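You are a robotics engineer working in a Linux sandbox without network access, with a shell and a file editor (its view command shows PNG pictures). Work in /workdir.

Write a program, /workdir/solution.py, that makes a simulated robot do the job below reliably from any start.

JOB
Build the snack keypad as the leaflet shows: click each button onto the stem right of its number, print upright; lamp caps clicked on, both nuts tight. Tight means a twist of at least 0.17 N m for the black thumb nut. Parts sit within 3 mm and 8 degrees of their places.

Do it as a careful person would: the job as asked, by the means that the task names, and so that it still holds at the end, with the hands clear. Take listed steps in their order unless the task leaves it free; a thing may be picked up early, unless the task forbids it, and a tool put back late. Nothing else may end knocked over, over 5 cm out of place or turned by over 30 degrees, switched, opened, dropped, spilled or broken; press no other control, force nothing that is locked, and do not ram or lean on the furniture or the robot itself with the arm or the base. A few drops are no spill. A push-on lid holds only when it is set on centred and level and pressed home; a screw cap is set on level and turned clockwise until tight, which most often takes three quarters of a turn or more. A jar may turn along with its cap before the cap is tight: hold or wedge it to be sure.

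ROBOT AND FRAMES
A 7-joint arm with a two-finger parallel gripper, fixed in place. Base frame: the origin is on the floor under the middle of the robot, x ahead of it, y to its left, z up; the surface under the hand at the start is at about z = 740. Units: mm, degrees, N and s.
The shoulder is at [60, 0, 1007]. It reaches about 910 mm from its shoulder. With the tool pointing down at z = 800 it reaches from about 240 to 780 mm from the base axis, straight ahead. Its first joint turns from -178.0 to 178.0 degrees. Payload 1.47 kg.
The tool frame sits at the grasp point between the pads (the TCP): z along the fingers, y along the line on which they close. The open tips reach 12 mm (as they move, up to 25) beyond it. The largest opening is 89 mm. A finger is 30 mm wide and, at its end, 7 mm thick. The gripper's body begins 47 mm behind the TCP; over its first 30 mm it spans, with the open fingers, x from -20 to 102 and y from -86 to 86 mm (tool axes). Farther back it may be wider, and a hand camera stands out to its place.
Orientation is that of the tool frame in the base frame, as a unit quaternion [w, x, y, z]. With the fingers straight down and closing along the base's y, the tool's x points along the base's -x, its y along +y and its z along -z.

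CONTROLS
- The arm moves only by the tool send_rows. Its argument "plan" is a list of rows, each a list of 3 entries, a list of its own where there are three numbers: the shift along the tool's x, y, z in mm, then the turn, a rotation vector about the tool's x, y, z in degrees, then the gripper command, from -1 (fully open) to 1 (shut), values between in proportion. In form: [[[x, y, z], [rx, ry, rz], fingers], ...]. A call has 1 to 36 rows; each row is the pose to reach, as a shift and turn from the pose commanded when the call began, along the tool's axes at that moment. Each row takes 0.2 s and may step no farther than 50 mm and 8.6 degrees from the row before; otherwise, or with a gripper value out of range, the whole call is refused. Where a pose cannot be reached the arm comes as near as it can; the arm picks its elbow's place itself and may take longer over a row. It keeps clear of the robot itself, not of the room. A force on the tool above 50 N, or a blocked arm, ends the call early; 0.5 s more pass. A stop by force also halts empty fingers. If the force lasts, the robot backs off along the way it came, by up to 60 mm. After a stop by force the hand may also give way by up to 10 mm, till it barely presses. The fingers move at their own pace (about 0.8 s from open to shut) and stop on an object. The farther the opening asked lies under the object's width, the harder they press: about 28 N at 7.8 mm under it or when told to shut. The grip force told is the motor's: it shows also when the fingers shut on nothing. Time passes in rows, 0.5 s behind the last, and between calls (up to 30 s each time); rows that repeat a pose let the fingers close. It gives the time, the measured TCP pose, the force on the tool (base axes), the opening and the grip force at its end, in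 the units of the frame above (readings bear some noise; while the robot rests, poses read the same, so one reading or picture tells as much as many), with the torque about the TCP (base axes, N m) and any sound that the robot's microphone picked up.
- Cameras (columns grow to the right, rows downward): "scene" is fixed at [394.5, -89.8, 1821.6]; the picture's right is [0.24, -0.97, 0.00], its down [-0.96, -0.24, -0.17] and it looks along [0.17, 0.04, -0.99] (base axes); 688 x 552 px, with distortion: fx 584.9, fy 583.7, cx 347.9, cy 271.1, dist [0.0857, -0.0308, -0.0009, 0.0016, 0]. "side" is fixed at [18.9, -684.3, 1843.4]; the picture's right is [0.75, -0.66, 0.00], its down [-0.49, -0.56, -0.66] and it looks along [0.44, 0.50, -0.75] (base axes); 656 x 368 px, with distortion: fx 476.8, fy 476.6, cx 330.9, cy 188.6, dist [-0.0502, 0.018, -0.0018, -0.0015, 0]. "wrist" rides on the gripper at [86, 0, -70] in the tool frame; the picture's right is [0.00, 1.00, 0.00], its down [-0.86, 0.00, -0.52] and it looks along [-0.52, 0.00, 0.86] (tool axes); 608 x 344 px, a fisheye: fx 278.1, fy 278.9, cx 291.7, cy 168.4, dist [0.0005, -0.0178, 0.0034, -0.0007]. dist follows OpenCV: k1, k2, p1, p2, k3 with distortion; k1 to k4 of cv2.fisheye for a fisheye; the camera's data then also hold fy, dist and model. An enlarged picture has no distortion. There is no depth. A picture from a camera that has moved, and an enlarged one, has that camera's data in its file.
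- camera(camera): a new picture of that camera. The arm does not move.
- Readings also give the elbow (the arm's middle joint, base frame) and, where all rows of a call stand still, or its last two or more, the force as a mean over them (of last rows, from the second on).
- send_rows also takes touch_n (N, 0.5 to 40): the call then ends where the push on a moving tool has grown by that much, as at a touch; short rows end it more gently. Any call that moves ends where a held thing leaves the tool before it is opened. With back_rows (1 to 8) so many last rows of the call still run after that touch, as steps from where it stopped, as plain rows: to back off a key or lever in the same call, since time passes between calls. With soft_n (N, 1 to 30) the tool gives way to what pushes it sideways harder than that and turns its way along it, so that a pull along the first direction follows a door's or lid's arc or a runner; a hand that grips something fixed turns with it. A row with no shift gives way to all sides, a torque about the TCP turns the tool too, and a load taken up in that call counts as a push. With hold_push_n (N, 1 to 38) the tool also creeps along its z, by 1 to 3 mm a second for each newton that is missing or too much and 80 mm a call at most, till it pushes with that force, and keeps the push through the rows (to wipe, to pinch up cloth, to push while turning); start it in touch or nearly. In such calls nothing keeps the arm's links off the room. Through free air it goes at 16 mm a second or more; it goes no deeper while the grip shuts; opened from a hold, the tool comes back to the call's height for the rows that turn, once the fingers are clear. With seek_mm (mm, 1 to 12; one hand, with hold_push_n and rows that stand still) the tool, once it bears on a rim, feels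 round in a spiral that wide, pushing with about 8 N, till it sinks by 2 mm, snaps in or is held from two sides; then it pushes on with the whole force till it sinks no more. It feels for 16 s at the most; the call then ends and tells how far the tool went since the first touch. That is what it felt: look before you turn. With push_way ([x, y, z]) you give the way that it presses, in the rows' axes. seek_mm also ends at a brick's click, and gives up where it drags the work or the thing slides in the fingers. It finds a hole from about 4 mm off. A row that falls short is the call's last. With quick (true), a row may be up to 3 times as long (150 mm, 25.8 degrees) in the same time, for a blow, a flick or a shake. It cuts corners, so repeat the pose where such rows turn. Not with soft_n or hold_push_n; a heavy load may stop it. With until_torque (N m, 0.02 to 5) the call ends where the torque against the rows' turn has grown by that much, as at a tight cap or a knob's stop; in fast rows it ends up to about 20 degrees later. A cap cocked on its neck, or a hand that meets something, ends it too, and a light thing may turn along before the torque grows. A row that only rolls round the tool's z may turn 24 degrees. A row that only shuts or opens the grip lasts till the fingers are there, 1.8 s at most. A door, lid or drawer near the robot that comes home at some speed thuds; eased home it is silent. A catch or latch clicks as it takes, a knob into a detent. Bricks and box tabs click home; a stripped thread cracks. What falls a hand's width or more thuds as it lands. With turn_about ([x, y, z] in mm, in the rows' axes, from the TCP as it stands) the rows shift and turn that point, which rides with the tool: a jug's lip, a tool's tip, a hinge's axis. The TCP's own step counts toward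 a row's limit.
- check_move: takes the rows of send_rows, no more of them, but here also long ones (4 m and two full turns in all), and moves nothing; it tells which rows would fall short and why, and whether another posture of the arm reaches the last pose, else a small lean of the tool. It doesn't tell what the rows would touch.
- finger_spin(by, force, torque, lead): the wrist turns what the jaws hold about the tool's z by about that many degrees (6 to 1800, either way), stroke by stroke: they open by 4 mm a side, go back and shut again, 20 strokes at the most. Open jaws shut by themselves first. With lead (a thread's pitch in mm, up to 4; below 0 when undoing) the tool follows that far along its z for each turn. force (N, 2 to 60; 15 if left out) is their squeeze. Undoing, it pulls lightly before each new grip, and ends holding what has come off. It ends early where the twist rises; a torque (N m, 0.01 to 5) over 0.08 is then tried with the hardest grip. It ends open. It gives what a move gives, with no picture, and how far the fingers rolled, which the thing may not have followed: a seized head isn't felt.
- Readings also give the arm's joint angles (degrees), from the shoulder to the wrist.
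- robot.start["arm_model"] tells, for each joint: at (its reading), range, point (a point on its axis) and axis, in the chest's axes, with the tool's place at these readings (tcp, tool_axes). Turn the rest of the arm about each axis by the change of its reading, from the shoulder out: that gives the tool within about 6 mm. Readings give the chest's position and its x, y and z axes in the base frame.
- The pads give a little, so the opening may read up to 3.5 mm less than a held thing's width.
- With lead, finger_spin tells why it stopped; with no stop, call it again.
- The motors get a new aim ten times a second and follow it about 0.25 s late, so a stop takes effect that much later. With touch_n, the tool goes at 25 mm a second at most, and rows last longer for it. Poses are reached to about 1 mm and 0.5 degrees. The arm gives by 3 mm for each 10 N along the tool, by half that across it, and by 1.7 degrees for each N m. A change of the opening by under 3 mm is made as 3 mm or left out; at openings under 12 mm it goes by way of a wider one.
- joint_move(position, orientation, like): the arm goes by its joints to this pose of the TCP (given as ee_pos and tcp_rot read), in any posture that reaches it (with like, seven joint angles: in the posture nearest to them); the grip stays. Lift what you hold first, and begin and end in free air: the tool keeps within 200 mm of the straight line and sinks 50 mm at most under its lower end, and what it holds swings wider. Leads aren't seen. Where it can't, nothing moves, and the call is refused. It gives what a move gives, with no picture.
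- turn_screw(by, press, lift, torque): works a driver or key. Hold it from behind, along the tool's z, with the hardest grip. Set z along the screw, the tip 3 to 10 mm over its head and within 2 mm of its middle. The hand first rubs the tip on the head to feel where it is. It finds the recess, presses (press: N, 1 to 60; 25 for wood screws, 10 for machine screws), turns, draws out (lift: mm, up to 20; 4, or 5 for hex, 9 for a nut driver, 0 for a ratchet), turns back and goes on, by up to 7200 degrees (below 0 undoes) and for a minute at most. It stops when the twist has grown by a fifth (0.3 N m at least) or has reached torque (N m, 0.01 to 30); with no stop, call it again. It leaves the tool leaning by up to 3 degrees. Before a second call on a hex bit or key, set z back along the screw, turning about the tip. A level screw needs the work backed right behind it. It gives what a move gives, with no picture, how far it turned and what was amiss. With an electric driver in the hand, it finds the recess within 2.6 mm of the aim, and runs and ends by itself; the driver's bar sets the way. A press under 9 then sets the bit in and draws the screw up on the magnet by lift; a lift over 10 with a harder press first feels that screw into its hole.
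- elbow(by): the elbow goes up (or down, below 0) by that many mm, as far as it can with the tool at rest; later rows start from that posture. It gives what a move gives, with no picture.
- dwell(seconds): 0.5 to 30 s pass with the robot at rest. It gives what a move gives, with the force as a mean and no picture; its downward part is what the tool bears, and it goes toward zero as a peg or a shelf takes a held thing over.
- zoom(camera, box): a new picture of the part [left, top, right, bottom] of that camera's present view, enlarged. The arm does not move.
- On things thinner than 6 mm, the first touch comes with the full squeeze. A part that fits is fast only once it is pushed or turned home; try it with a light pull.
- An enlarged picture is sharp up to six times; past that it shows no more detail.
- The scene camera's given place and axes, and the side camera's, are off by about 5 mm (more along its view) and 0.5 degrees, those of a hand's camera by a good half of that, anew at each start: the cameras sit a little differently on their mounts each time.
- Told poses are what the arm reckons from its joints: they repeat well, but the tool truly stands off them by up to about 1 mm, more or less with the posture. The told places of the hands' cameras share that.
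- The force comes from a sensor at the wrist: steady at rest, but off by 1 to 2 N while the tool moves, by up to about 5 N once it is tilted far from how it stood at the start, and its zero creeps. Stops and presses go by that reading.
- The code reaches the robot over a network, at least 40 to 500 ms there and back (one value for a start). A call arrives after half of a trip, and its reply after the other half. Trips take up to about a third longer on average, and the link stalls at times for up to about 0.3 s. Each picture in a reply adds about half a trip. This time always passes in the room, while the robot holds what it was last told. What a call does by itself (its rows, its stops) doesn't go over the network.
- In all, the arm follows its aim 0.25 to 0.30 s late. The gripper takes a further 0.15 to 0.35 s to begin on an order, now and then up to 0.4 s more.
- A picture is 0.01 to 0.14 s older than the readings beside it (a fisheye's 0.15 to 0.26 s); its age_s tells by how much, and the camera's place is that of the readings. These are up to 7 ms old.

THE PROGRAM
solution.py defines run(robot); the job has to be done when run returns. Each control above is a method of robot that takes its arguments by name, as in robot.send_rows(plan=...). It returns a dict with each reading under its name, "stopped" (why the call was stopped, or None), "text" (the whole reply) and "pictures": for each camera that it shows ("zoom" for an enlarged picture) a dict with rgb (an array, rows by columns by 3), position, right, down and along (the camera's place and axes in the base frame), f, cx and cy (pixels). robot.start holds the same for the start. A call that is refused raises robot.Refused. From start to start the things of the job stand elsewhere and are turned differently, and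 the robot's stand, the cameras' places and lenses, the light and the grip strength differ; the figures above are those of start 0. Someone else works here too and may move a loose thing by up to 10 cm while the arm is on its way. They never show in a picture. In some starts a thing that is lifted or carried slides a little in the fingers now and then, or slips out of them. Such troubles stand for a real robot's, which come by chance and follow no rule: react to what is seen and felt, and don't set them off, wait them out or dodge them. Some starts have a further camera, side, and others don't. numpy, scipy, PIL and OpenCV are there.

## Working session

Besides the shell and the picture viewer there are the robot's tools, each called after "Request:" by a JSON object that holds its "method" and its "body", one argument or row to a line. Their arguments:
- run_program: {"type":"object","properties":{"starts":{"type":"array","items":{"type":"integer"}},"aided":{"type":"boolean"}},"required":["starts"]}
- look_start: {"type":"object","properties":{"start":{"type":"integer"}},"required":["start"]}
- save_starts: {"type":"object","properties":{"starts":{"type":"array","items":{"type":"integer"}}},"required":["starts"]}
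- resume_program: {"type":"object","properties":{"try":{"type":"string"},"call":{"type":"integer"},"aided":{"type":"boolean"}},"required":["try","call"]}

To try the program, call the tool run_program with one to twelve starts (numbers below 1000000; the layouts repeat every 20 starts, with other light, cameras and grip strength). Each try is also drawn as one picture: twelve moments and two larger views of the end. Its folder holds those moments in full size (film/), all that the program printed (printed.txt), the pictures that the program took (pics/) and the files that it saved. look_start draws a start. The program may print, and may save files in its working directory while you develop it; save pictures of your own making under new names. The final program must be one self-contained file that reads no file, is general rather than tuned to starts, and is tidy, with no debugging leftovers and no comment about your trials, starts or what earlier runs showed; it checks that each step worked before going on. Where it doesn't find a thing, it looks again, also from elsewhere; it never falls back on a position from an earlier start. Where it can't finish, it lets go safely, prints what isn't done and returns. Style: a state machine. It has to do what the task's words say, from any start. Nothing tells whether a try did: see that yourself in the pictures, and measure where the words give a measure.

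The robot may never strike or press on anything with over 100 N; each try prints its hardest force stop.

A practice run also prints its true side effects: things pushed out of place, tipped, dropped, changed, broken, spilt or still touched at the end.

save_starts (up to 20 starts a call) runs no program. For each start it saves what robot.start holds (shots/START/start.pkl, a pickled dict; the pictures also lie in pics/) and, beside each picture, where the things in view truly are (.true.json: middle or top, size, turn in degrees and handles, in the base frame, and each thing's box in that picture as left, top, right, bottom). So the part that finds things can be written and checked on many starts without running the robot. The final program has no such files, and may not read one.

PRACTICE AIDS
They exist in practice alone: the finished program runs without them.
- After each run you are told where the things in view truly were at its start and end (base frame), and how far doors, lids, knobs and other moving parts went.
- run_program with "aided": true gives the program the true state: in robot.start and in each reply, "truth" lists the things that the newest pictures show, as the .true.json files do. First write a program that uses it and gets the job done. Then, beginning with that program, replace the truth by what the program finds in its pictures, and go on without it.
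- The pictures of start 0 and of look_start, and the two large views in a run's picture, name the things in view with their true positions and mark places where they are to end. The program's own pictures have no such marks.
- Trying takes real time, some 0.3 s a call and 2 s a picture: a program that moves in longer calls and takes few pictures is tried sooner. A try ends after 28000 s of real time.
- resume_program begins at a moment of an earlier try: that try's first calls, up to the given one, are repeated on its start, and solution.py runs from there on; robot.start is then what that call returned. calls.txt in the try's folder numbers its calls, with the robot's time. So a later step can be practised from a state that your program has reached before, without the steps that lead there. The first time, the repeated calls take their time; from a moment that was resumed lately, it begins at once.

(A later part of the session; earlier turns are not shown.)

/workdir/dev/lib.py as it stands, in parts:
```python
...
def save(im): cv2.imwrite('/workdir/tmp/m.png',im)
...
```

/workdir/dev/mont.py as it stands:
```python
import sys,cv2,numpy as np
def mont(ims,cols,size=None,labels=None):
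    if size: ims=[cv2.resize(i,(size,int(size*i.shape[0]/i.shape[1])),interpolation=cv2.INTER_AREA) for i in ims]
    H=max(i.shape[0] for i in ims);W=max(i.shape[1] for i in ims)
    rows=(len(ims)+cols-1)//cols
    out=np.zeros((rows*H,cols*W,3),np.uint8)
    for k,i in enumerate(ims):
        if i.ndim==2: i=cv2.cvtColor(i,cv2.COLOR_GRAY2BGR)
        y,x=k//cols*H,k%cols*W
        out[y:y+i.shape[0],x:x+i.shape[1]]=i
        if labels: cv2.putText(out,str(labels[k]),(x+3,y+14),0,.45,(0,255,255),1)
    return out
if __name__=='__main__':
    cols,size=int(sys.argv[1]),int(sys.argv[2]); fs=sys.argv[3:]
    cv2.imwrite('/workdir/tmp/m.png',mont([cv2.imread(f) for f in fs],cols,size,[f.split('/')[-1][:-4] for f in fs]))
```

View /tmp/m.png

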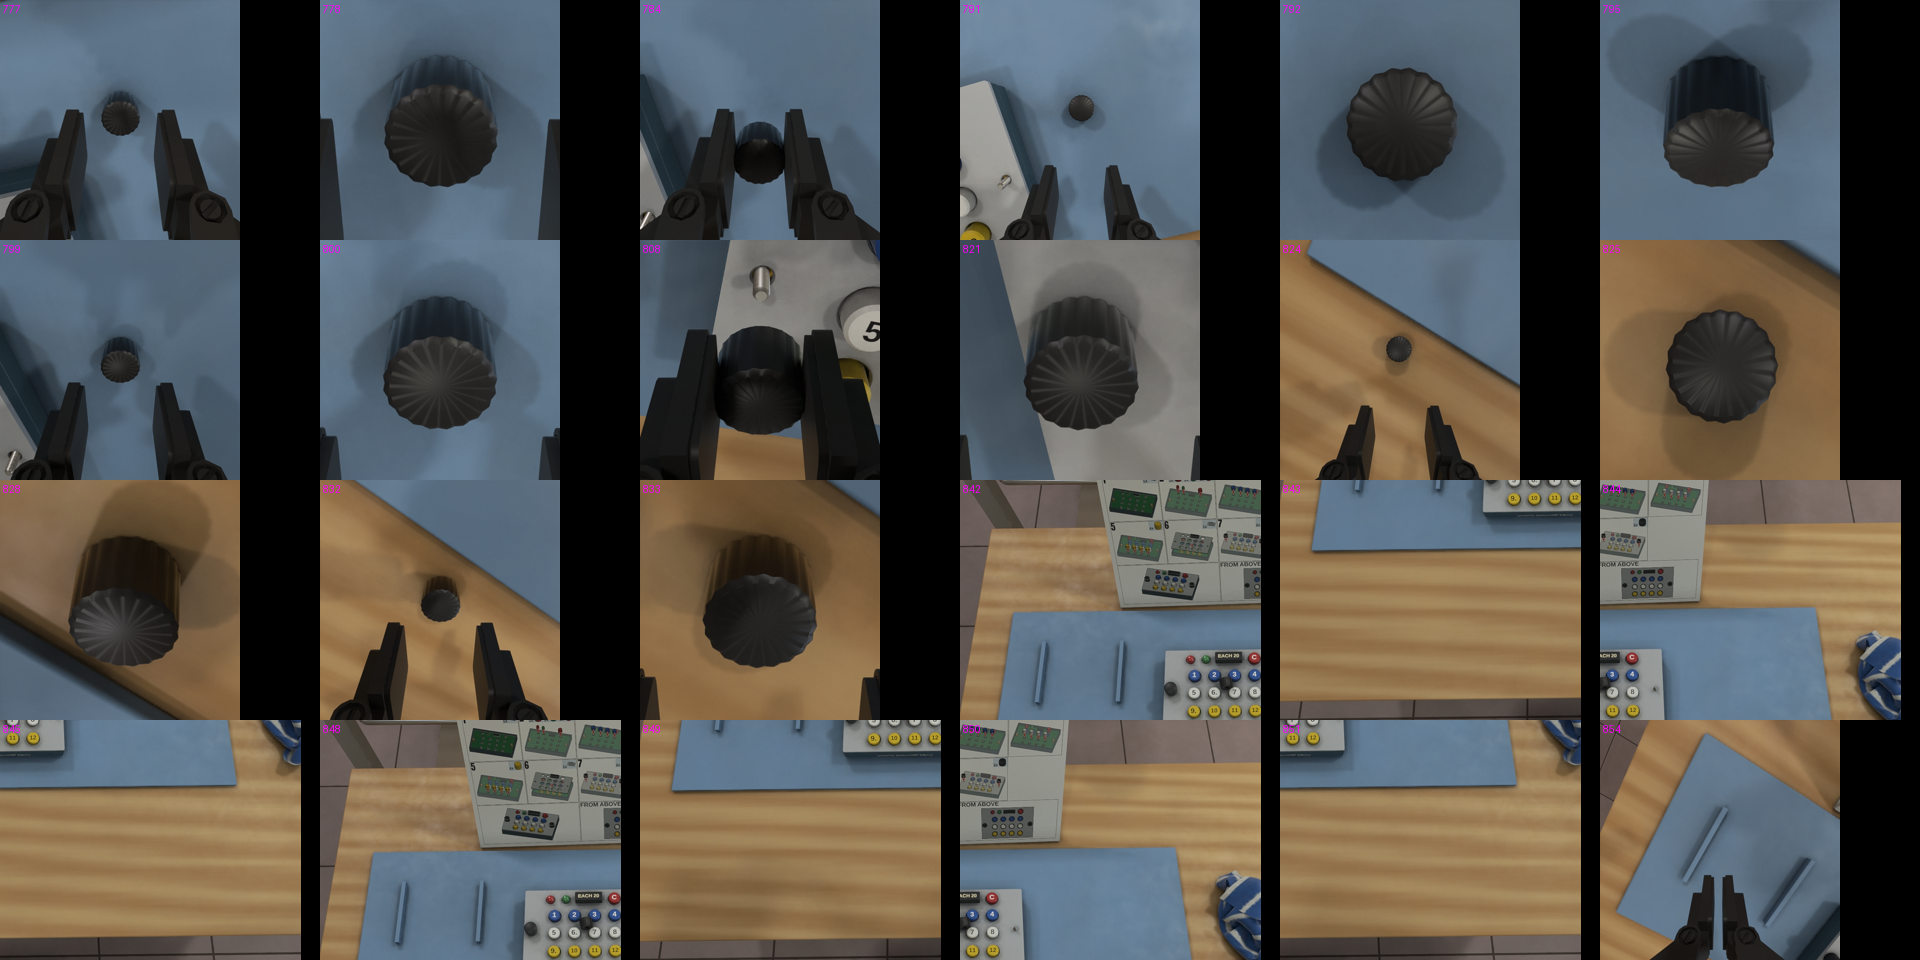

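```bash
cd /workdir; python3 - <<'E'
from PIL import Image, ImageDraw
import os
names=[857,860,864,867,870,873,876,879,882,885,888,891,892,895,898,909,925,928,961,962,965,968,988,991,994,997]
W=320
im=Image.new('RGB',(W*6,300*5))
for k,n in enumerate(names):
    p=Image.open(f'runs/036_start501/pics/{n}_zoom.png').convert('RGB'); p.thumbnail((W,300))
    ImageDraw.Draw(p).text((3,3),str(n),fill=(255,0,255))
    im.paste(p,(W*(k%6),300*(k//6)))
im.save('/tmp/m.png')
E
sed -n 815,970p runs/036_start501/calls.txt | awk '{printf "%s:%s ", $1,$4}'; cat src/35_parts.py
```

```text
815:dwell 816:zoom 817:joint_move 818:dwell 819:zoom 820:joint_move 821:dwell 822:zoom 823:joint_move 824:dwell 825:zoom 826:zoom 827:joint_move 828:dwell 829:zoom 830:joint_move 831:dwell 832:zoom 833:send_rows 834:send_rows 835:joint_move 836:dwell 837:zoom 838:zoom 839:zoom 840:zoom 841:joint_move 842:dwell 843:zoom 844:joint_move 845:dwell 846:zoom 847:zoom 848:zoom 849:zoom 850:joint_move 851:dwell 852:zoom 853:zoom 854:zoom 855:zoom 856:joint_move 857:dwell 858:zoom 859:joint_move 860:dwell 861:zoom 862:joint_move 863:dwell 864:zoom 865:joint_move 866:dwell 867:zoom 868:joint_move 869:dwell 870:zoom 871:joint_move 872:dwell 873:zoom 874:joint_move 875:dwell 876:zoom 877:joint_move 878:dwell 879:zoom 880:joint_move 881:dwell 882:zoom 883:joint_move 884:dwell 885:zoom 886:joint_move 887:dwell 888:zoom 889:joint_move 890:dwell 891:zoom 892:joint_move 893:dwell 894:zoom 895:zoom 896:joint_move 897:dwell 898:zoom 899:joint_move 900:dwell 901:zoom 902:send_rows 903:send_rows 904:joint_move 905:dwell 906:zoom 907:zoom 908:zoom 909:zoom 910:joint_move 911:dwell 912:zoom 913:zoom 914:zoom 915:zoom 916:send_rows 917:send_rows 918:dwell 919:zoom 920:joint_move 921:dwell 922:zoom 923:joint_move 924:dwell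 925:zoom 926:joint_move 927:dwell 928:zoom 929:joint_move 930:dwell 931:zoom 932:joint_move 933:dwell 934:zoom 935:joint_move 936:dwell 937:zoom 938:joint_move 939:dwell 940:zoom 941:joint_move 942:dwell 943:zoom 944:joint_move 945:dwell 946:zoom 947:joint_move 948:dwell 949:zoom 950:joint_move 951:dwell 952:zoom 953:joint_move 954:dwell 955:zoom 956:zoom 957:joint_move 958:dwell 959:zoom 960:joint_move 961:dwell 962:zoom 963:send_rows 964:send_rows 965:send_rows 966:send_rows 

# ---------------------------------------------------------------- finding and reading parts

GOOD_MATCH, PLATE_MATCH = 0.4, 0.55


def print_pattern(name, angle, step, size):
    """A print turned by an angle, laid out like a sheet(), with no mean and unit length."""
    loops = []
    for loop in PRINTS[name].split("/"):
        right, up = np.array([corner.split(",") for corner in loop.split()], float).T / 10
        x, y, _ = turn(UP * angle) @ np.array([up, -right, 0 * up])
        loops.append(np.round((np.column_stack([y, x]) / step + size // 2) * 16).astype(np.int32))
    pattern = cv2.fillPoly(np.zeros((size, size), np.uint8), loops, 255, cv2.LINE_AA, 4).astype(np.float32)
    disc = np.hypot(*(np.indices(pattern.shape) - size // 2)) <= size // 2
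    pattern = (pattern - pattern[disc].mean()) * disc
    return pattern / np.linalg.norm(pattern)


def match_print(face, names, most_turn, step):
    """The score, name and angle of the print that is most like the light strokes on a button's face."""
    face = cv2.morphologyEx(face, cv2.MORPH_TOPHAT, cv2.getStructuringElement(cv2.MORPH_ELLIPSE, (29, 29)))
    disc = np.hypot(*(np.indices(face.shape) - len(face) // 2)) <= len(face) // 2 - 4
    face = (face - np.median(face[disc])) * disc
    face = (face / (np.linalg.norm(face[disc] - face[disc].mean()) + 1e-6)).astype(np.float32)

    def rate(name, angle):
        pattern = print_pattern(name, angle, step, len(face) - 20)
        return cv2.matchTemplate(face, pattern, cv2.TM_CCORR).max(), name, angle

    rough = sorted((rate(name, angle) for name in names for angle in range(-most_turn, most_turn, 8)), reverse=True)
    return max(rate(name, angle + d) for _, name, angle in rough[:4] for d in np.arange(-4, 4.1, 0.5))


def read_print(view, pose, names, most_turn=180):
    """Which of some names a button bears, and its pose turned to match; no name where none is made out.

    Glare can hide a print's brightness or reverse it; it then still differs from the button in colour.
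    """
    step, colour = 0.12, COLOURS[names[0]]
    light, warm, _ = np.moveaxis(view.sample(sheet(pose @ Pose(UP * 9.7), 8.8, 8.8, step)), -1, 0)
    light = light if colour in ("red", "blue") else -light
    for face in (light, warm if colour == "blue" else -warm, -light):
        score, name, angle = match_print(np.ascontiguousarray(face), names, most_turn, step)
        if score > 0.72:
            return name, pose @ Pose(np.zeros(3), turn(UP * angle))
    return None, pose


def toward(axis, rot=np.eye(3)):
    """An orientation turned the shortest way until its z lies along an axis."""
    hinge = np.cross(rot[:, 2], axis)
    hinge = unit(hinge) if np.linalg.norm(hinge) > 1e-6 else rot[:, 0]
    return turn(hinge * angle_between(rot[:, 2], axis)) @ rot


def agreement(view, kind, pose, colour):
    """How well a part at a pose explains a picture: its colour ends at its outline, its creases show."""
    points, across, outline = kind.shape.edges_seen(pose, view.camera.at)
    edge = contrast(view, points[:, None], across[:, None] * 0.6, True, colour)[:, 0]
    offset, clear = find_edges(view, points, across, outline, 0.25, None)
    sharp = clear * np.exp(-(offset / 0.3) ** 2)
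    return float(np.mean((0.7 * np.minimum(edge, 0.8) + 0.4 * sharp)[outline])
                 + 0.3 * np.sum(sharp[~outline] - 0.3) / outline.sum())


def rough_poses(view, kinds, colour, near):
    """The likeliest ways in which a part stands, lies or leans near a point, judged from above."""
    families = [[UP], [level(a) * 0.45 + UP for a in range(0, 360, 45)],
                *[[level(a + b + c) for b in (0, 15, 30) for c in (0, 180)] for a in (0, 45, 90, 135)]]
    guesses = []
    for kind, axes in itertools.product(kinds, families):
        tried = [slide_shape(view, kind.shape, Pose(near, toward(axis)), 8, colour) for axis in axes]
        guesses.append((kind, *max(tried, key=lambda t: t[1])))
    return [guess[:2] for guess in sorted(guesses, key=lambda g: 0.05 * (10 < g[1].lean < 80) - g[2])[:4]]


def nudged(view, kind, pose, colour, reach=2.5):
    """A part's pose shifted a little along the floor to where a picture shows it, and its agreement there."""
    seen, _ = slide_shape(view, kind.shape, pose, reach, colour, step=0.5)
    seen, _ = fit_shape([view], kind.shape, seen, (1, 1, 0.01, 0.01, 0.01, 3), colour, (0.6, 0.4, 0.25))
    return seen, agreement(view, kind, seen, colour)


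def resting_poses(views, kind, guess, colour, floors):
    """A guess fitted flat on each floor, and leaning freely, each with the doubt that attaches to it."""
    above, shape = views[0], kind.shape
    if abs(guess.lean - 90) < 1 or abs(guess.axis[2]) > 0.99:
        for floor in floors:
            flat = Pose(above.at_height(guess.at, floor + kind.height(guess.axis)), guess.rot)
            yield fit_shape([above], shape, flat, (2, 2, 0.01, 0.01, 0.01, 10), colour)[0], 0.0
    pose, _ = fit_shape([above], shape, guess, (2, 2, 0.5, 5, 5, 8), colour, (1, 0.6, 0.4))
    ways = unit(pose.at - above.camera.at) * 1.5, unit(np.cross(pose.at - views[1].camera.at, UP)) / 5
    pose, _ = slide_shape(views[1], shape, pose, 8, colour, ways)
    pose, _ = fit_shape(views, shape, pose, (2, 2, 3, 8, 8, 8), colour)
    if pose.at[2] - kind.height(pose.axis) > min(floors) - 2:
        yield pose, 0.25 if min(pose.lean, abs(pose.lean - 90)) < 8 else 0.08


def hole_in_top(view, kind, pose):
    """Whether a view shows a dark hole where a part at a pose would have its top."""
    light = view.sample(sheet(pose @ Pose(UP * kind.half), 6, 6, 1.5))[..., 0]
    return (angle_between(view.camera.at - pose.at, pose.axis) < 60
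            and np.median(light) - np.median(light[3:6, 3:6]) > 0.45)


def locate(views, guesses, colour, floors):
    """The kind, label and pose of the part that fits the views best, and its agreement with each.

    The first view is from above. A print that can be read tells which end of a button is its top.
    """
    found = []
    for (kind, guess), flip in itertools.product(guesses, (0, 180)):
        for pose, doubt in resting_poses(views, kind, guess @ Pose(np.zeros(3), turn(EX * flip)), colour, floors):
            seen, marks = zip(*[nudged(view, kind, pose, colour) for view in views])
            doubt += 0.05 * (kind is not BUTTON and pose.lean > 150)
            doubt += 0.3 * (kind is NUT and any(hole_in_top(view, kind, pose) for view in views))
            doubt += 0.02 * max(np.sum((s.at - pose.at) ** 2) for s in seen)
            found.append((np.mean(marks) - doubt, kind, pose, seen, marks))
    found.sort(key=lambda f: -f[0])
    for merit, kind, pose, seen, marks in found[:5]:
        slant, k = min((angle_between(view.camera.at - pose.at, pose.axis), k) for k, view in enumerate(views))
        if kind is BUTTON and slant < 65 and merit > found[0][0] - 0.25:
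            label, turned = read_print(views[k], seen[k], [name for name in PRINTS if COLOURS[name] == colour])
            if label:
                return kind, label, Pose(pose.at, toward(pose.axis, turned.rot)), marks
    _, kind, pose, _, marks = found[0]
    return kind, None, pose, marks


def measure_hold(view, part, expected):
    """The pose of a part that is held upright, or None if it has slid or tipped in the fingers."""
    kind, colour = part.kind, part.colour
    seen, match = nudged(view, kind, expected, colour, 1.5)
    tipped, _ = fit_shape([view], kind.shape, seen, (1, 1, 0.01, 4, 4, 0.01), colour)
    slid = np.linalg.norm(seen.at - expected.at) > 1.5 or angle_between(tipped.axis, expected.axis) > 3.5
    if match < GOOD_MATCH or slid:
        return None
    label, seen = read_print(view, seen, [part.label], 40) if kind is BUTTON else (None, seen)
    return seen if label == part.label else None


def post_shift(view, shape, post):
    """How far a picture shows a stem or stud off its expected pose; None if it is not made out near there."""
    fits = [fit_shape([view], shape, post.shifted((x, y, 0)), (1, 1, 0.01, 0.01, 0.01, 0.01), reaches=(0.6, 0.3, 0.2))
            for x, y in itertools.product(np.linspace(-3, 3, 5), repeat=2)]
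    pose, match = max(fits, key=lambda fit: fit[1])
    return pose.at - post.at if match > GOOD_MATCH else None


def measure_plate(views, guesses):
    """The pose of the plate that fits the views best, starting from each of some guesses; or None."""
    fits = [fit_shape(views, PLATE, guess, (2, 2, 4, 3, 3, 2), reaches=(3, 2, 1, 0.6, 0.4)) for guess in guesses]
    pose, match = max(fits, key=lambda fit: fit[1], default=(None, 0))
    return pose if match > PLATE_MATCH else None


class Map:
    """Pictures laid flat on one height, the first on top; a mm to a cell, rows along x and columns along y."""

    def __init__(self, views, middle, half_x, half_y):
        self.views, self.points = views, sheet(Pose(np.array(middle, float)), half_x, half_y, 1.0)
        self.tones = np.zeros(self.points.shape, np.float32)
        self.covered = np.zeros(self.points.shape[:2], bool)
        for view in reversed(views):
            shown = view.shows_past_hand(self.points)
            self.tones[shown] = view.sample(self.points)[shown] + [view.exposure - views[0].exposure, 0, 0]
            self.covered |= shown

    def shows_around(self, point):
        cell = np.round(self.views[0].at_height(point, self.points[0, 0, 2]) - self.points[0, 0])[:2].astype(int)
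        return bool(np.all(cell >= 14) and self.covered[cell[0] - 14:, cell[1] - 14:][:29, :29].sum() == 29 * 29)

    def mask(self, colour):
        return (colour_share(self.tones, colour) > 0.5) & self.covered

    def patches(self, mask, close=5, thin=7):
        """The cells of each solid patch of a mask, largest first."""
        mask = mask.astype(np.uint8)
        for operation, size in ((cv2.MORPH_CLOSE, close), (cv2.MORPH_OPEN, thin)):
            mask = cv2.morphologyEx(mask, operation, cv2.getStructuringElement(cv2.MORPH_ELLIPSE, (size, size)))
        cells = ndimage.value_indices(ndimage.label(mask)[0], ignore_value=0)
        return sorted(cells.values(), key=lambda c: -len(c[0]))

    def rectangle(self, cells, z):
        """The pose and half sizes of the rectangle round a patch that lies at height z; y is its long way."""
        points = self.views[0].at_height(self.points[cells], z)
        (x, y), sides, angle = cv2.minAreaRect(points[:, :2].astype(np.float32))
        yaw = (angle + (90 if sides[0] > sides[1] else 0) + 90) % 180 - 90
        return Pose(np.array([x, y, z]), turn(UP * yaw)), np.sort(sides) / 2

    def mat_cells(self):
        _, warm, green = np.moveaxis(self.tones, -1, 0)
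        patches = self.patches((warm > -0.6) & (warm < -0.02) & (abs(green) < 0.15) & self.covered, 3, 15)
        return patches[0] if patches and len(patches[0][0]) > 3000 else None

    def balance(self, cells):
        """Takes out the camera's colour cast, judged by cells of the mat, and gives it."""
        cast = np.median(self.tones[cells], axis=0)[1:] - MAT_TONES
        for tones in (self.tones, *[view.tones for view in self.views]):
            tones[..., 1:] -= cast
        return cast

    def best_view(self, point):
        return min(self.views, key=lambda v: np.linalg.norm(v.project(point) - np.array(v.rgb.shape[1::-1]) / 2))

    def panel(self, colour, shape, z, allowed=True):
        """The pose of the board or the plate, found by its colour, size and edges; or None."""
        for cells in self.patches(self.mask(colour) & allowed, 9, 9)[:4]:
            pose, half = self.rectangle(cells, z)
            if np.all(abs(half - PLATE_HALF) < 22):
                view = self.best_view(pose.at)
                turned = [pose @ Pose(np.zeros(3), turn(UP * a)) for a in (0, 180)]
                pose, _ = max((slide_shape(view, shape, p, 16) for p in turned), key=lambda t: t[1])
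                return fit_shape(self.views, shape, pose, (3, 3, 0.01, 0.01, 0.01, 3), reaches=(2, 1, 0.6))[0]
        return None

    def clutter(self, allowed):
        """The cells of each large thing that is neither table nor mat."""
        odd = np.any([self.mask(colour) for colour in set(COLOURS.values())], axis=0)
        return [cells for cells in self.patches(odd & allowed, 9, 31) if len(cells[0]) > 2500]

    def spots(self, allowed, colours):
        """The colour and place of each patch of a part's size, clearest first."""
        disc = cv2.getStructuringElement(cv2.MORPH_ELLIPSE, (19, 19)).astype(np.float32)
        peaks = []
        for colour in sorted(colours):
            share = (colour_share(self.tones, colour) * (self.covered & allowed)).astype(np.float32)
            inside = cv2.GaussianBlur(cv2.filter2D(share, -1, disc / disc.sum()), (0, 0), 2)
            smooth = np.pad(cv2.blur(share, (7, 7)), 24)
            for cell in np.argwhere((inside > 0.25) & (inside == cv2.dilate(inside, np.uint8(disc)))):
                ring = np.array([smooth[tuple(cell + 24 + np.int32(level(a)[:2] * 23))] for a in range(0, 360, 20)])
                clear = inside[tuple(cell)] - ring.mean() - 0.7 * np.minimum(ring[:9], ring[9:]).max()
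                peaks.append((clear * (0.7 if colour in ("white", "black") else 1), colour, self.points[tuple(cell)]))
        spots = []
        for clear, colour, point in sorted(peaks, key=lambda p: -p[0]):
            if clear > 0.36 and all(np.linalg.norm(point - other) > 19 for _, other in spots):
                spots.append((colour, point))
        return spots
```

View /tmp/m.png

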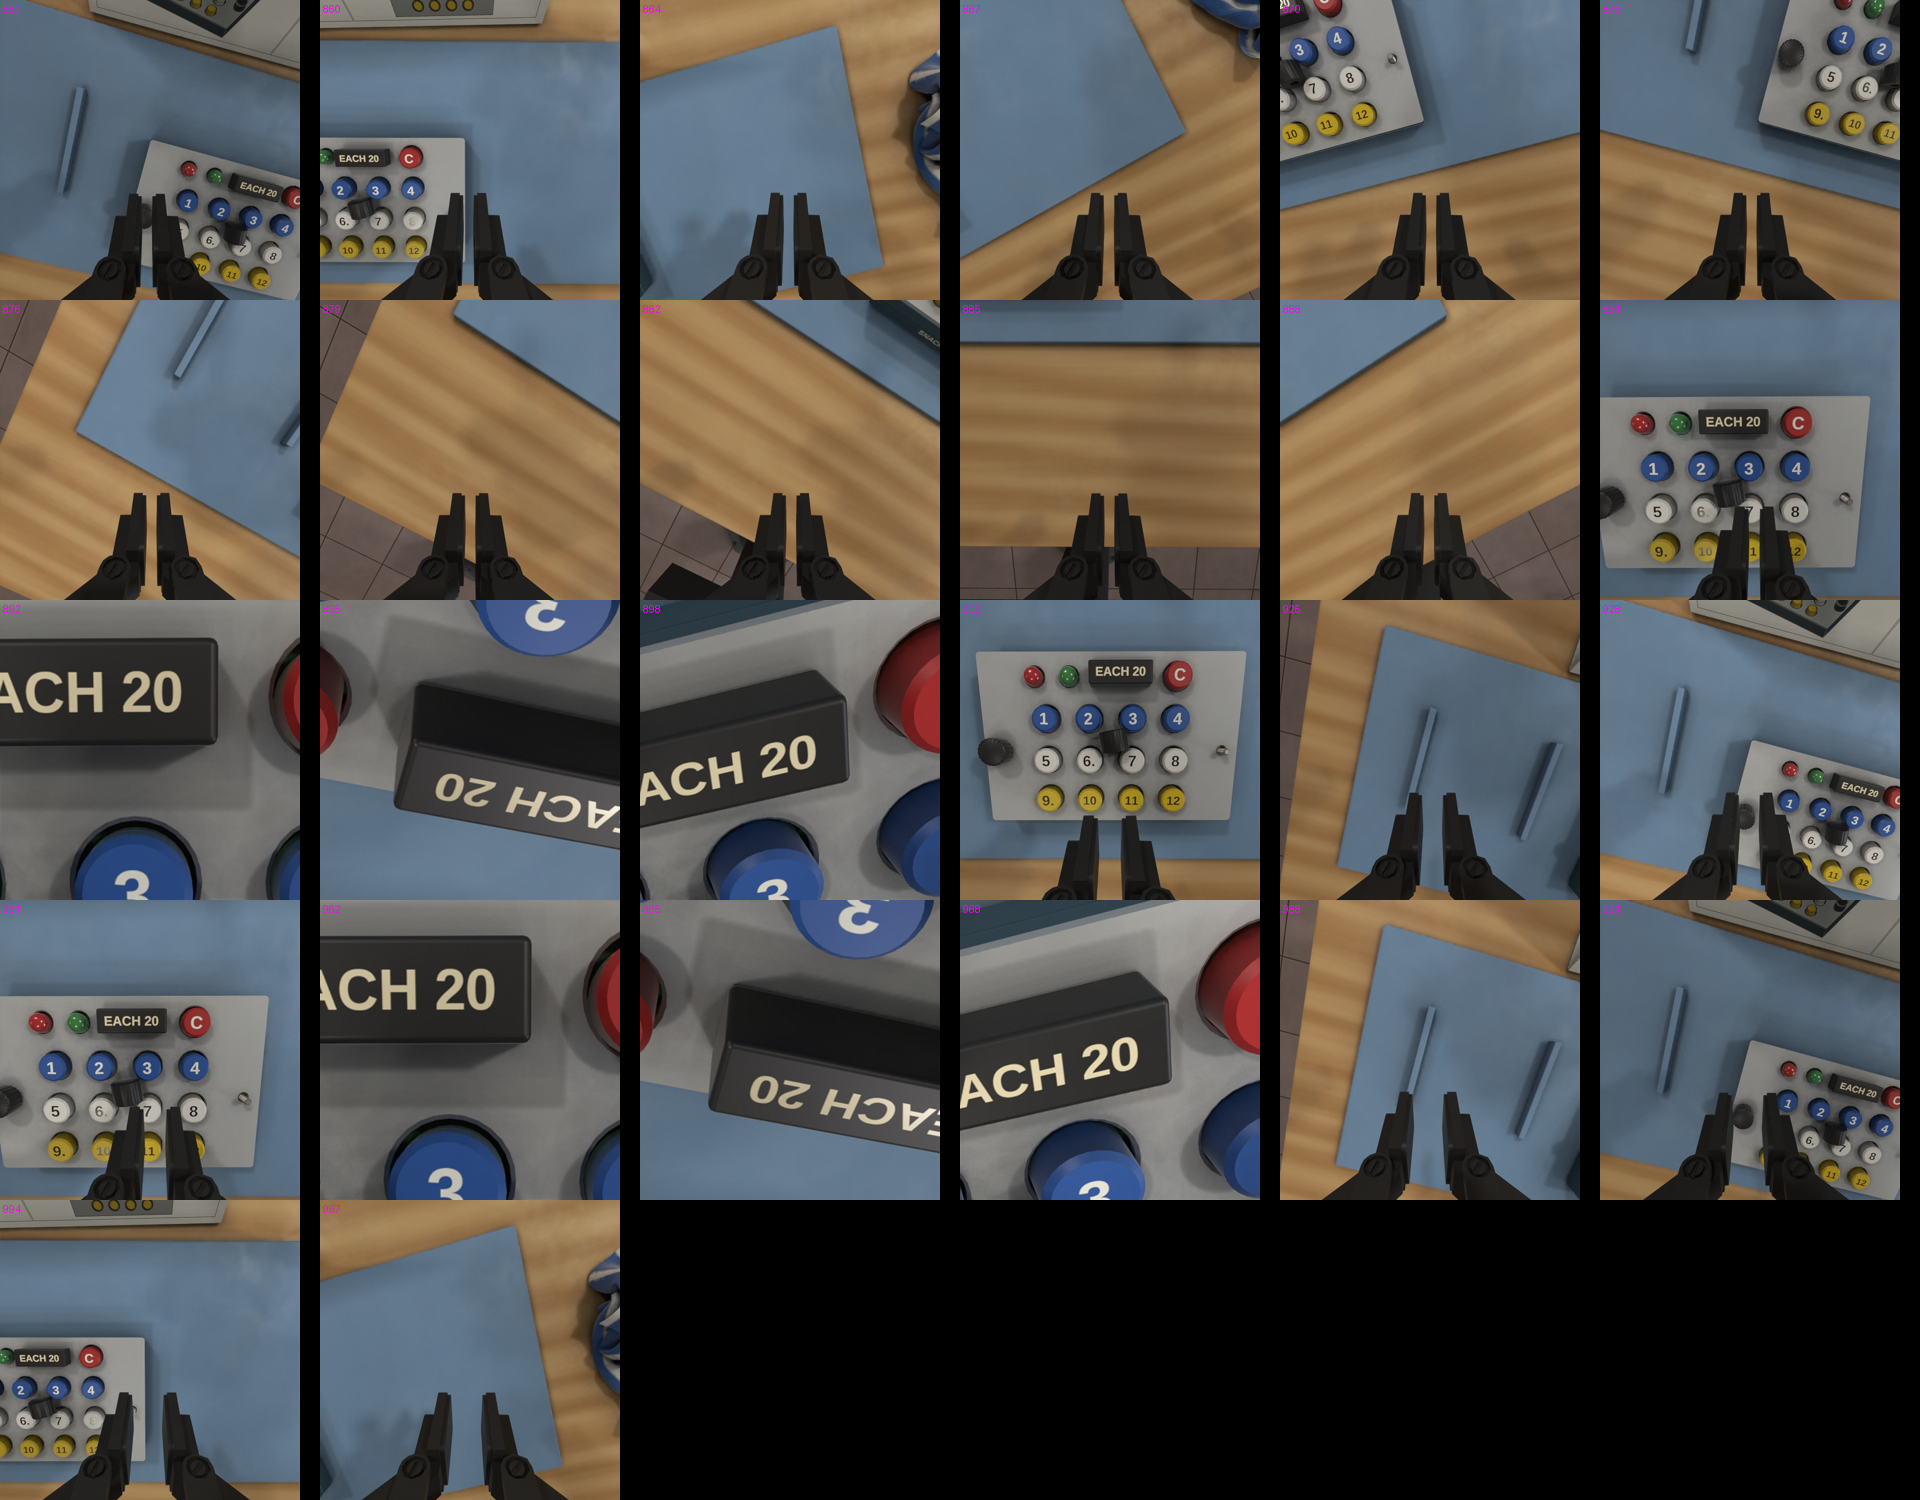

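```bash
cd /workdir; ls dev; cat dev/debug.py; cat dev/lib.py; cat dev/build.sh
```

```text
ba1.py
ba2.py
base.py
build.sh
clicks.py
debug.py
e1.py
e10.py
e11.py
e2.py
e20.py
e22.py
e25.py
e27.py
e28.py
e3.py
e31.py
e4.py
e5.py
e6.py
e7.py
e8.py
e9.py
ed.py
lib.py
mc.py
mk.sh
mont.py
off.py
ov1.py
p1.py
p2.py
p3.py
p30.py
p31.py
p32.py
p33.py
p4.py
pl1.py
show.sh
stop.py
survey.py
t1.py
t10.py
t11.py
t12.py
t13.py
t14.py
t15.py
t16.py
t17.py
t18.py
t19.py
t2.py
t20.py
t22.py
t23.py
t24.py
t25.py
t26.py
t27.py
t3.py
t30.py
t31.py
t32.py
t33.py
t34.py
t35.py
t36.py
t37.py
t38.py
t39.py
t4.py
t40.py
t41.py
t42.py
t43.py
t44.py
t45.py
t46.py
t47.py
t48.py
t5.py
t6.py
t7.py
t8.py
t9.py
v1.py
v2.py
v3.py
v4.py
v5.py
v6.py
v7.py
v8.py


# ---- development logging (not part of the final program)
import pickle, time, traceback
np.set_printoptions(precision=2, suppress=True, linewidth=200)
LOG = []
_out = open('dbg.txt', 'w'); _print = print
def print(*a, **k):
    if len(a) == 1 and not a[0].startswith(' ') and 'call' not in a[0] and (': ' in a[0] or 'built' in a[0]): _print(a[0][:110]); a = ('!! ' + a[0],)
    _print(*a, file=_out, flush=True)
STOP_AFTER = None
def P(p):
    return None if p is None else f"{np.round(p.at,1)} lean{p.lean:.1f} yaw{p.yaw:.0f} ax{bearing(p.axis):.0f}"
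def _spy(name, show):
    f = globals()[name]
    def g(*a, **k):
        r = f(*a, **k); show(a, r); return r
    globals()[name] = g
def _pack(v):
    return dict(png=cv2.imencode('.jpg', v.rgb, [cv2.IMWRITE_JPEG_QUALITY, 96])[1], at=v.camera.at, rot=v.camera.rot, f=v.focal, mid=v.middle, cast=JOB.arm.casts['wrist'].copy())
def _log(tag, views, **k):
    LOG.append(dict(tag=tag, step=JOB.name, views=[_pack(v) for v in views], **k))
def _pp(p): return None if p is None else (p.at, p.rot)
def _loc(a, r):
    print('   locate', a[2], r[0].name, r[1], P(r[2]), np.array(r[3]))
    _log('locate', a[0], colour=a[2], kind=r[0].name, label=r[1], pose=_pp(r[2]), match=r[3], floors=a[3], board=_pp(JOB.bench.board), mat=_pp(JOB.bench.mat), mat_half=JOB.bench.mat_half, guesses=[(k.name, _pp(p)) for k, p in a[1]], near=JOB.part.pose.at)
_spy('locate', _loc)
_spy('calibrate', lambda a, r: (print('   calib', r[0].at, turn_vector(r[0].rot), P(r[1]), round(r[2], 2)), _log('calib', a[0], kind='board', guess=_pp(a[1]), pose=_pp(r[1]))))
def _mh(a, r):
    s, m = nudged(a[0], a[1].kind, a[2], a[1].colour, 1.5); print('   hold', 'OK' if r else 'BAD', s.at - a[2].at, 'tip %.1f' % angle_between(_fit([a[0]], a[1].kind.shape, s, (1, 1, 0.01, 4, 4, 0.01), a[1].colour)[0].axis, a[2].axis), 'm %.2f' % m, r and 'dyaw %.1f' % wrap(r.yaw - a[2].yaw))
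    _log('hold', [a[0]], colour=a[1].colour, kind=a[1].kind.name, pose=_pp(r), guess=_pp(a[2]))
_spy('measure_hold', _mh)
def _nu(a, r):
    if __import__('sys')._getframe(2).f_code.co_name == 'pick':
        print('   seen', r[0].at - a[2].at, 'm %.2f' % r[1]); _log('pick', [a[0]], colour=a[3], kind=a[1].name, pose=_pp(r[0]), guess=_pp(a[2]))
_spy('nudged', _nu)
_fit = fit_shape
def fit_shape(views, shape, guess, spread, colour=None, reaches=(1.5, 1, 0.6, 0.4, 0.25, 0.2)):
    r = _fit(views, shape, guess, spread, colour, reaches)
    import sys
    who = sys._getframe(1).f_code.co_name
    if who in ('pick', 'align', 'verify', 'refind_board', 'note_mat_edge'):
        kind = next((k for k in (BUTTON, CAP, NUT) if k.shape is shape), None)
        sname = kind.name if kind else next((n for n in ('STEM', 'STUD', 'PLATE') if globals()[n] is shape), 'mat')
        print('   fit', who, sname, r[0].at - guess.at, turn_vector(r[0].rot @ guess.rot.T), f'score {r[1]:.2f}', kind and f'agree {agreement(views[0], kind, r[0], colour):.2f}')
        _log(who, views, kind=sname, colour=colour, pose=_pp(r[0]), guess=_pp(guess))
    return r
def _mp(a, r):
    who = __import__('sys')._getframe(2).f_code.co_name
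    print('   plate', who, P(r), r and 'm %.2f' % _fit(a[0], PLATE, r, (0.01,) * 6, reaches=(0.4,))[1], r and JOB.bench.seat('plate').local(r.at))
    _log(who, a[0], kind='PLATE', colour=None, pose=_pp(r or a[1][0]), guess=_pp(a[1][0]))
_spy('measure_plate', _mp)
def _ps(a, r):
    print('   post', r, r is not None and 'm %.2f' % _fit([a[0]], a[1], a[2].shifted(r), (0.01,) * 6, reaches=(0.2,))[1])
    _log('align', [a[0]], kind='STUD' if a[1] is STUD else 'STEM', colour=None, pose=_pp(a[2].shifted(0 if r is None else r)), guess=_pp(a[2]))
_spy('post_shift', _ps)
def _rp(a, r):
    if __import__('sys')._getframe(2).f_code.co_name == 'verify': print('   REPORT', JOB.bench.seat(JOB.name).local(r[1].at), r[0], 'yaw %.1f' % wrap(r[1].yaw - JOB.bench.board.yaw))
    if __import__('sys')._getframe(2).f_code.co_name == 'click': print('   PRECLICK', r[0], 'yaw %.1f' % wrap(r[1].yaw - JOB.bench.board.yaw))
_spy('read_print', _rp)
class Spy:
    def __init__(s, r): s.r = r; s.n = 0
    def __getattr__(s, k):
        v = getattr(s.r, k)
        if k in ('start', 'Refused') or not callable(v): return v
        def f(**a):
            s.n += 1
            if s.n > 2000: raise RuntimeError('call cap')
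            try: r = v(**a)
            except s.r.Refused as e: print('    ', s.n, k, 'REFUSED', e, np.round(a.get('position', 0)), np.round(a.get('like', 0)), JOB.arm.angles); raise
            opts = {q: w for q, w in a.items() if q not in ('plan', 'position', 'orientation', 'like', 'box', 'camera')}
            opts.pop('push_way', 0)
            if k not in ('zoom', 'dwell') and (r.get('stopped') or r.get('heard') or (set(opts) - {'touch_n'} and opts.get('soft_n') != 3) or STATE[0] in ('click', 'screw', 'lay_plate', 'press_on_top', 'take_off')):
                print('    ', s.n, k, opts, r['ee_pos'], 'F', r['contact_force'], 'T', r['wrist_torque'], 'w', r['grip_width'], (r['stopped'] or '')[:90 if k == 'send_rows' else 300], r.get('heard', ''), r.get('fingers rolled', ''))
            return r
        return f
STATE = ['']
def _state(name):
    f = getattr(Job, name)
    @functools.wraps(f)
    def g(self):
        STATE[0] = name; t = time.process_time(); n = self.robot.n
        print(f'{name} [{self.left_to_do[:1]}] call {n} t={self.arm.reading["time"]:.0f}')
        r = f(self)
        if name == 'plan' and self.move: print('   move', self.part.colour, 'fits' if self.move.fits else 'restage', P(self.move.pick), '->', P(self.move.release), f'cpu {time.process_time()-t:.1f}')
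        if name in ('calibrate', 'search'): print('   parts', [(p.colour, *np.round(p.pose.at[:2]).astype(int).tolist()) for p in self.bench.parts], 'plate', P(self.bench.plate), 'clutter', np.round(self.bench.clutter).tolist(), self.arm.casts)
        if name == 'pick' and self.held is not None: print('   held', P(self.held), 'w', self.arm.width, 'q', np.round(self.arm.angles))
        if name == 'align': print('   release', P(self.move.release), 'offset', self.arm.offset)
        if name == 'step_done' and STOP_AFTER and self.bench.fitted[-1] == STOP_AFTER: return None
        return r
    setattr(Job, name, g)
for _n in 'find_board calibrate search examine plan pick set_down align click screw verify step_done find_plate lift_plate lay_plate put_back_plate refind_board recover give_up finish press_on_top take_off'.split():
    if hasattr(Job, _n): _state(_n)
def run(robot):
    global JOB
    JOB = Job(Spy(robot))
    try: JOB.run()
    except Exception: traceback.print_exc(file=__import__('sys').stdout)
    pickle.dump(LOG, open('log.pkl', 'wb'))
    _print('END', JOB.left_to_do[:1], 'calls', JOB.robot.n, 'cpu', round(time.process_time()), 't', JOB.arm.reading['time'])
import sys,glob,pickle,json,time
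sys.path.insert(0,'/workdir/dev')
from mont import mont
import numpy as np
np.set_printoptions(precision=2,suppress=True,linewidth=170)
exec(compile(''.join(open(f).read() for f in sorted(glob.glob('/workdir/src/*.py'))),'SRC','exec'))
def save(im): cv2.imwrite('/workdir/tmp/m.png',im)
def log12(s): return pickle.load(open(f'/workdir/runs/012_start{s}/log.pkl','rb'))
def draw(view,items,centre=None,half=None,size=300):
    "items: list of (shape,pose); crop about centre"
    im=view.rgb[...,::-1]; 
    if centre is None: c=np.array(im.shape[1::-1])/2; h=max(im.shape)/2
    else: c=view.project(centre); h=half/view.pixel_size(centre)
    k=size/2/h; M=np.array([[k,0,size/2-k*c[0]],[0,k,size/2-k*c[1]]])
    im=cv2.warpAffine(np.ascontiguousarray(im),M,(size,size)); im=(255*(im/255.)**.75).astype(np.uint8)
    for shape,pose in items:
        P,a,o=shape.edges_seen(pose,view.camera.at)
        for uv,oo in zip(view.project(P)*k+M[:,2],o):
            if abs(uv).max()<5000: cv2.circle(im,(int(uv[0]*16),int(uv[1]*16)),10,(255,0,255) if oo else (0,255,0),-1,cv2.LINE_AA,4)
    return im
def sharp(views,shape,pose):
    s=[]
    for v in views:
        P,a,o=shape.edges_seen(pose,v.camera.at)
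        c=contrast(v,P[:,None],a[:,None]*1.5*v.pixel_size(pose.at),o[:,None],None)[:,0]
        s.append(np.mean((c/(c+.15))[v.shows(P)]))
    return np.mean(s)
def tune(cases,make,x0,spread,steps=(.3,.15,.07),colour=None):
    "cases: list of [views,pose]"
    x=np.array(x0,float)
    for st in steps:
        for rep in range(2):
            sh=make(x)
            for c in cases: c[1]=fit_shape(c[0],sh,c[1],spread,None,(.4,.25,.15))[0]
            for k in range(len(x)):
                tr=[x+np.eye(len(x))[k]*st*d for d in (-3,-2,-1,0,1,2,3)]
                sc=[np.mean([sharp(c[0],s,c[1]) for c in cases]) for s in map(make,tr)]
                x=tr[int(np.argmax(sc))]
        print(x,round(max(sc),3))
    return x
def unpack(d):
    v=View(dict(rgb=cv2.imdecode(d['png'],1),position=d['at'],right=d['rot'][:,0],down=d['rot'][:,1],along=d['rot'][:,2],f=d['f'],cx=d['mid'][0],cy=d['mid'][1]),d['cast']); return v
KN=dict(button=BUTTON,cap=CAP,nut=NUT)
SH=dict(button=BUTTON.shape,cap=CAP.shape,nut=NUT.shape,STEM=STEM,STUD=STUD,PLATE=PLATE)
def logs(pattern,tags=None,kind=None):
    out=[]
    for f in sorted(glob.glob(f'/workdir/runs/{pattern}/log.pkl')):
        for e in pickle.load(open(f,'rb')):
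            if (tags is None or e['tag'] in tags) and (kind is None or e['kind']==kind):
                e['run']=f.split('/')[-2]; e['views']=[unpack(d) for d in e['views']]
                for k in ('pose','guess'):
                    if e.get(k) is not None: e[k]=Pose(*e[k])
                out.append(e)
    return out
#!/bin/bash
# build.sh [extra files]: src/*.py + extras -> solution.py
cd /workdir; cat src/*.py "$@" > solution.py; python3 -m py_compile solution.py && wc -l solution.py
```

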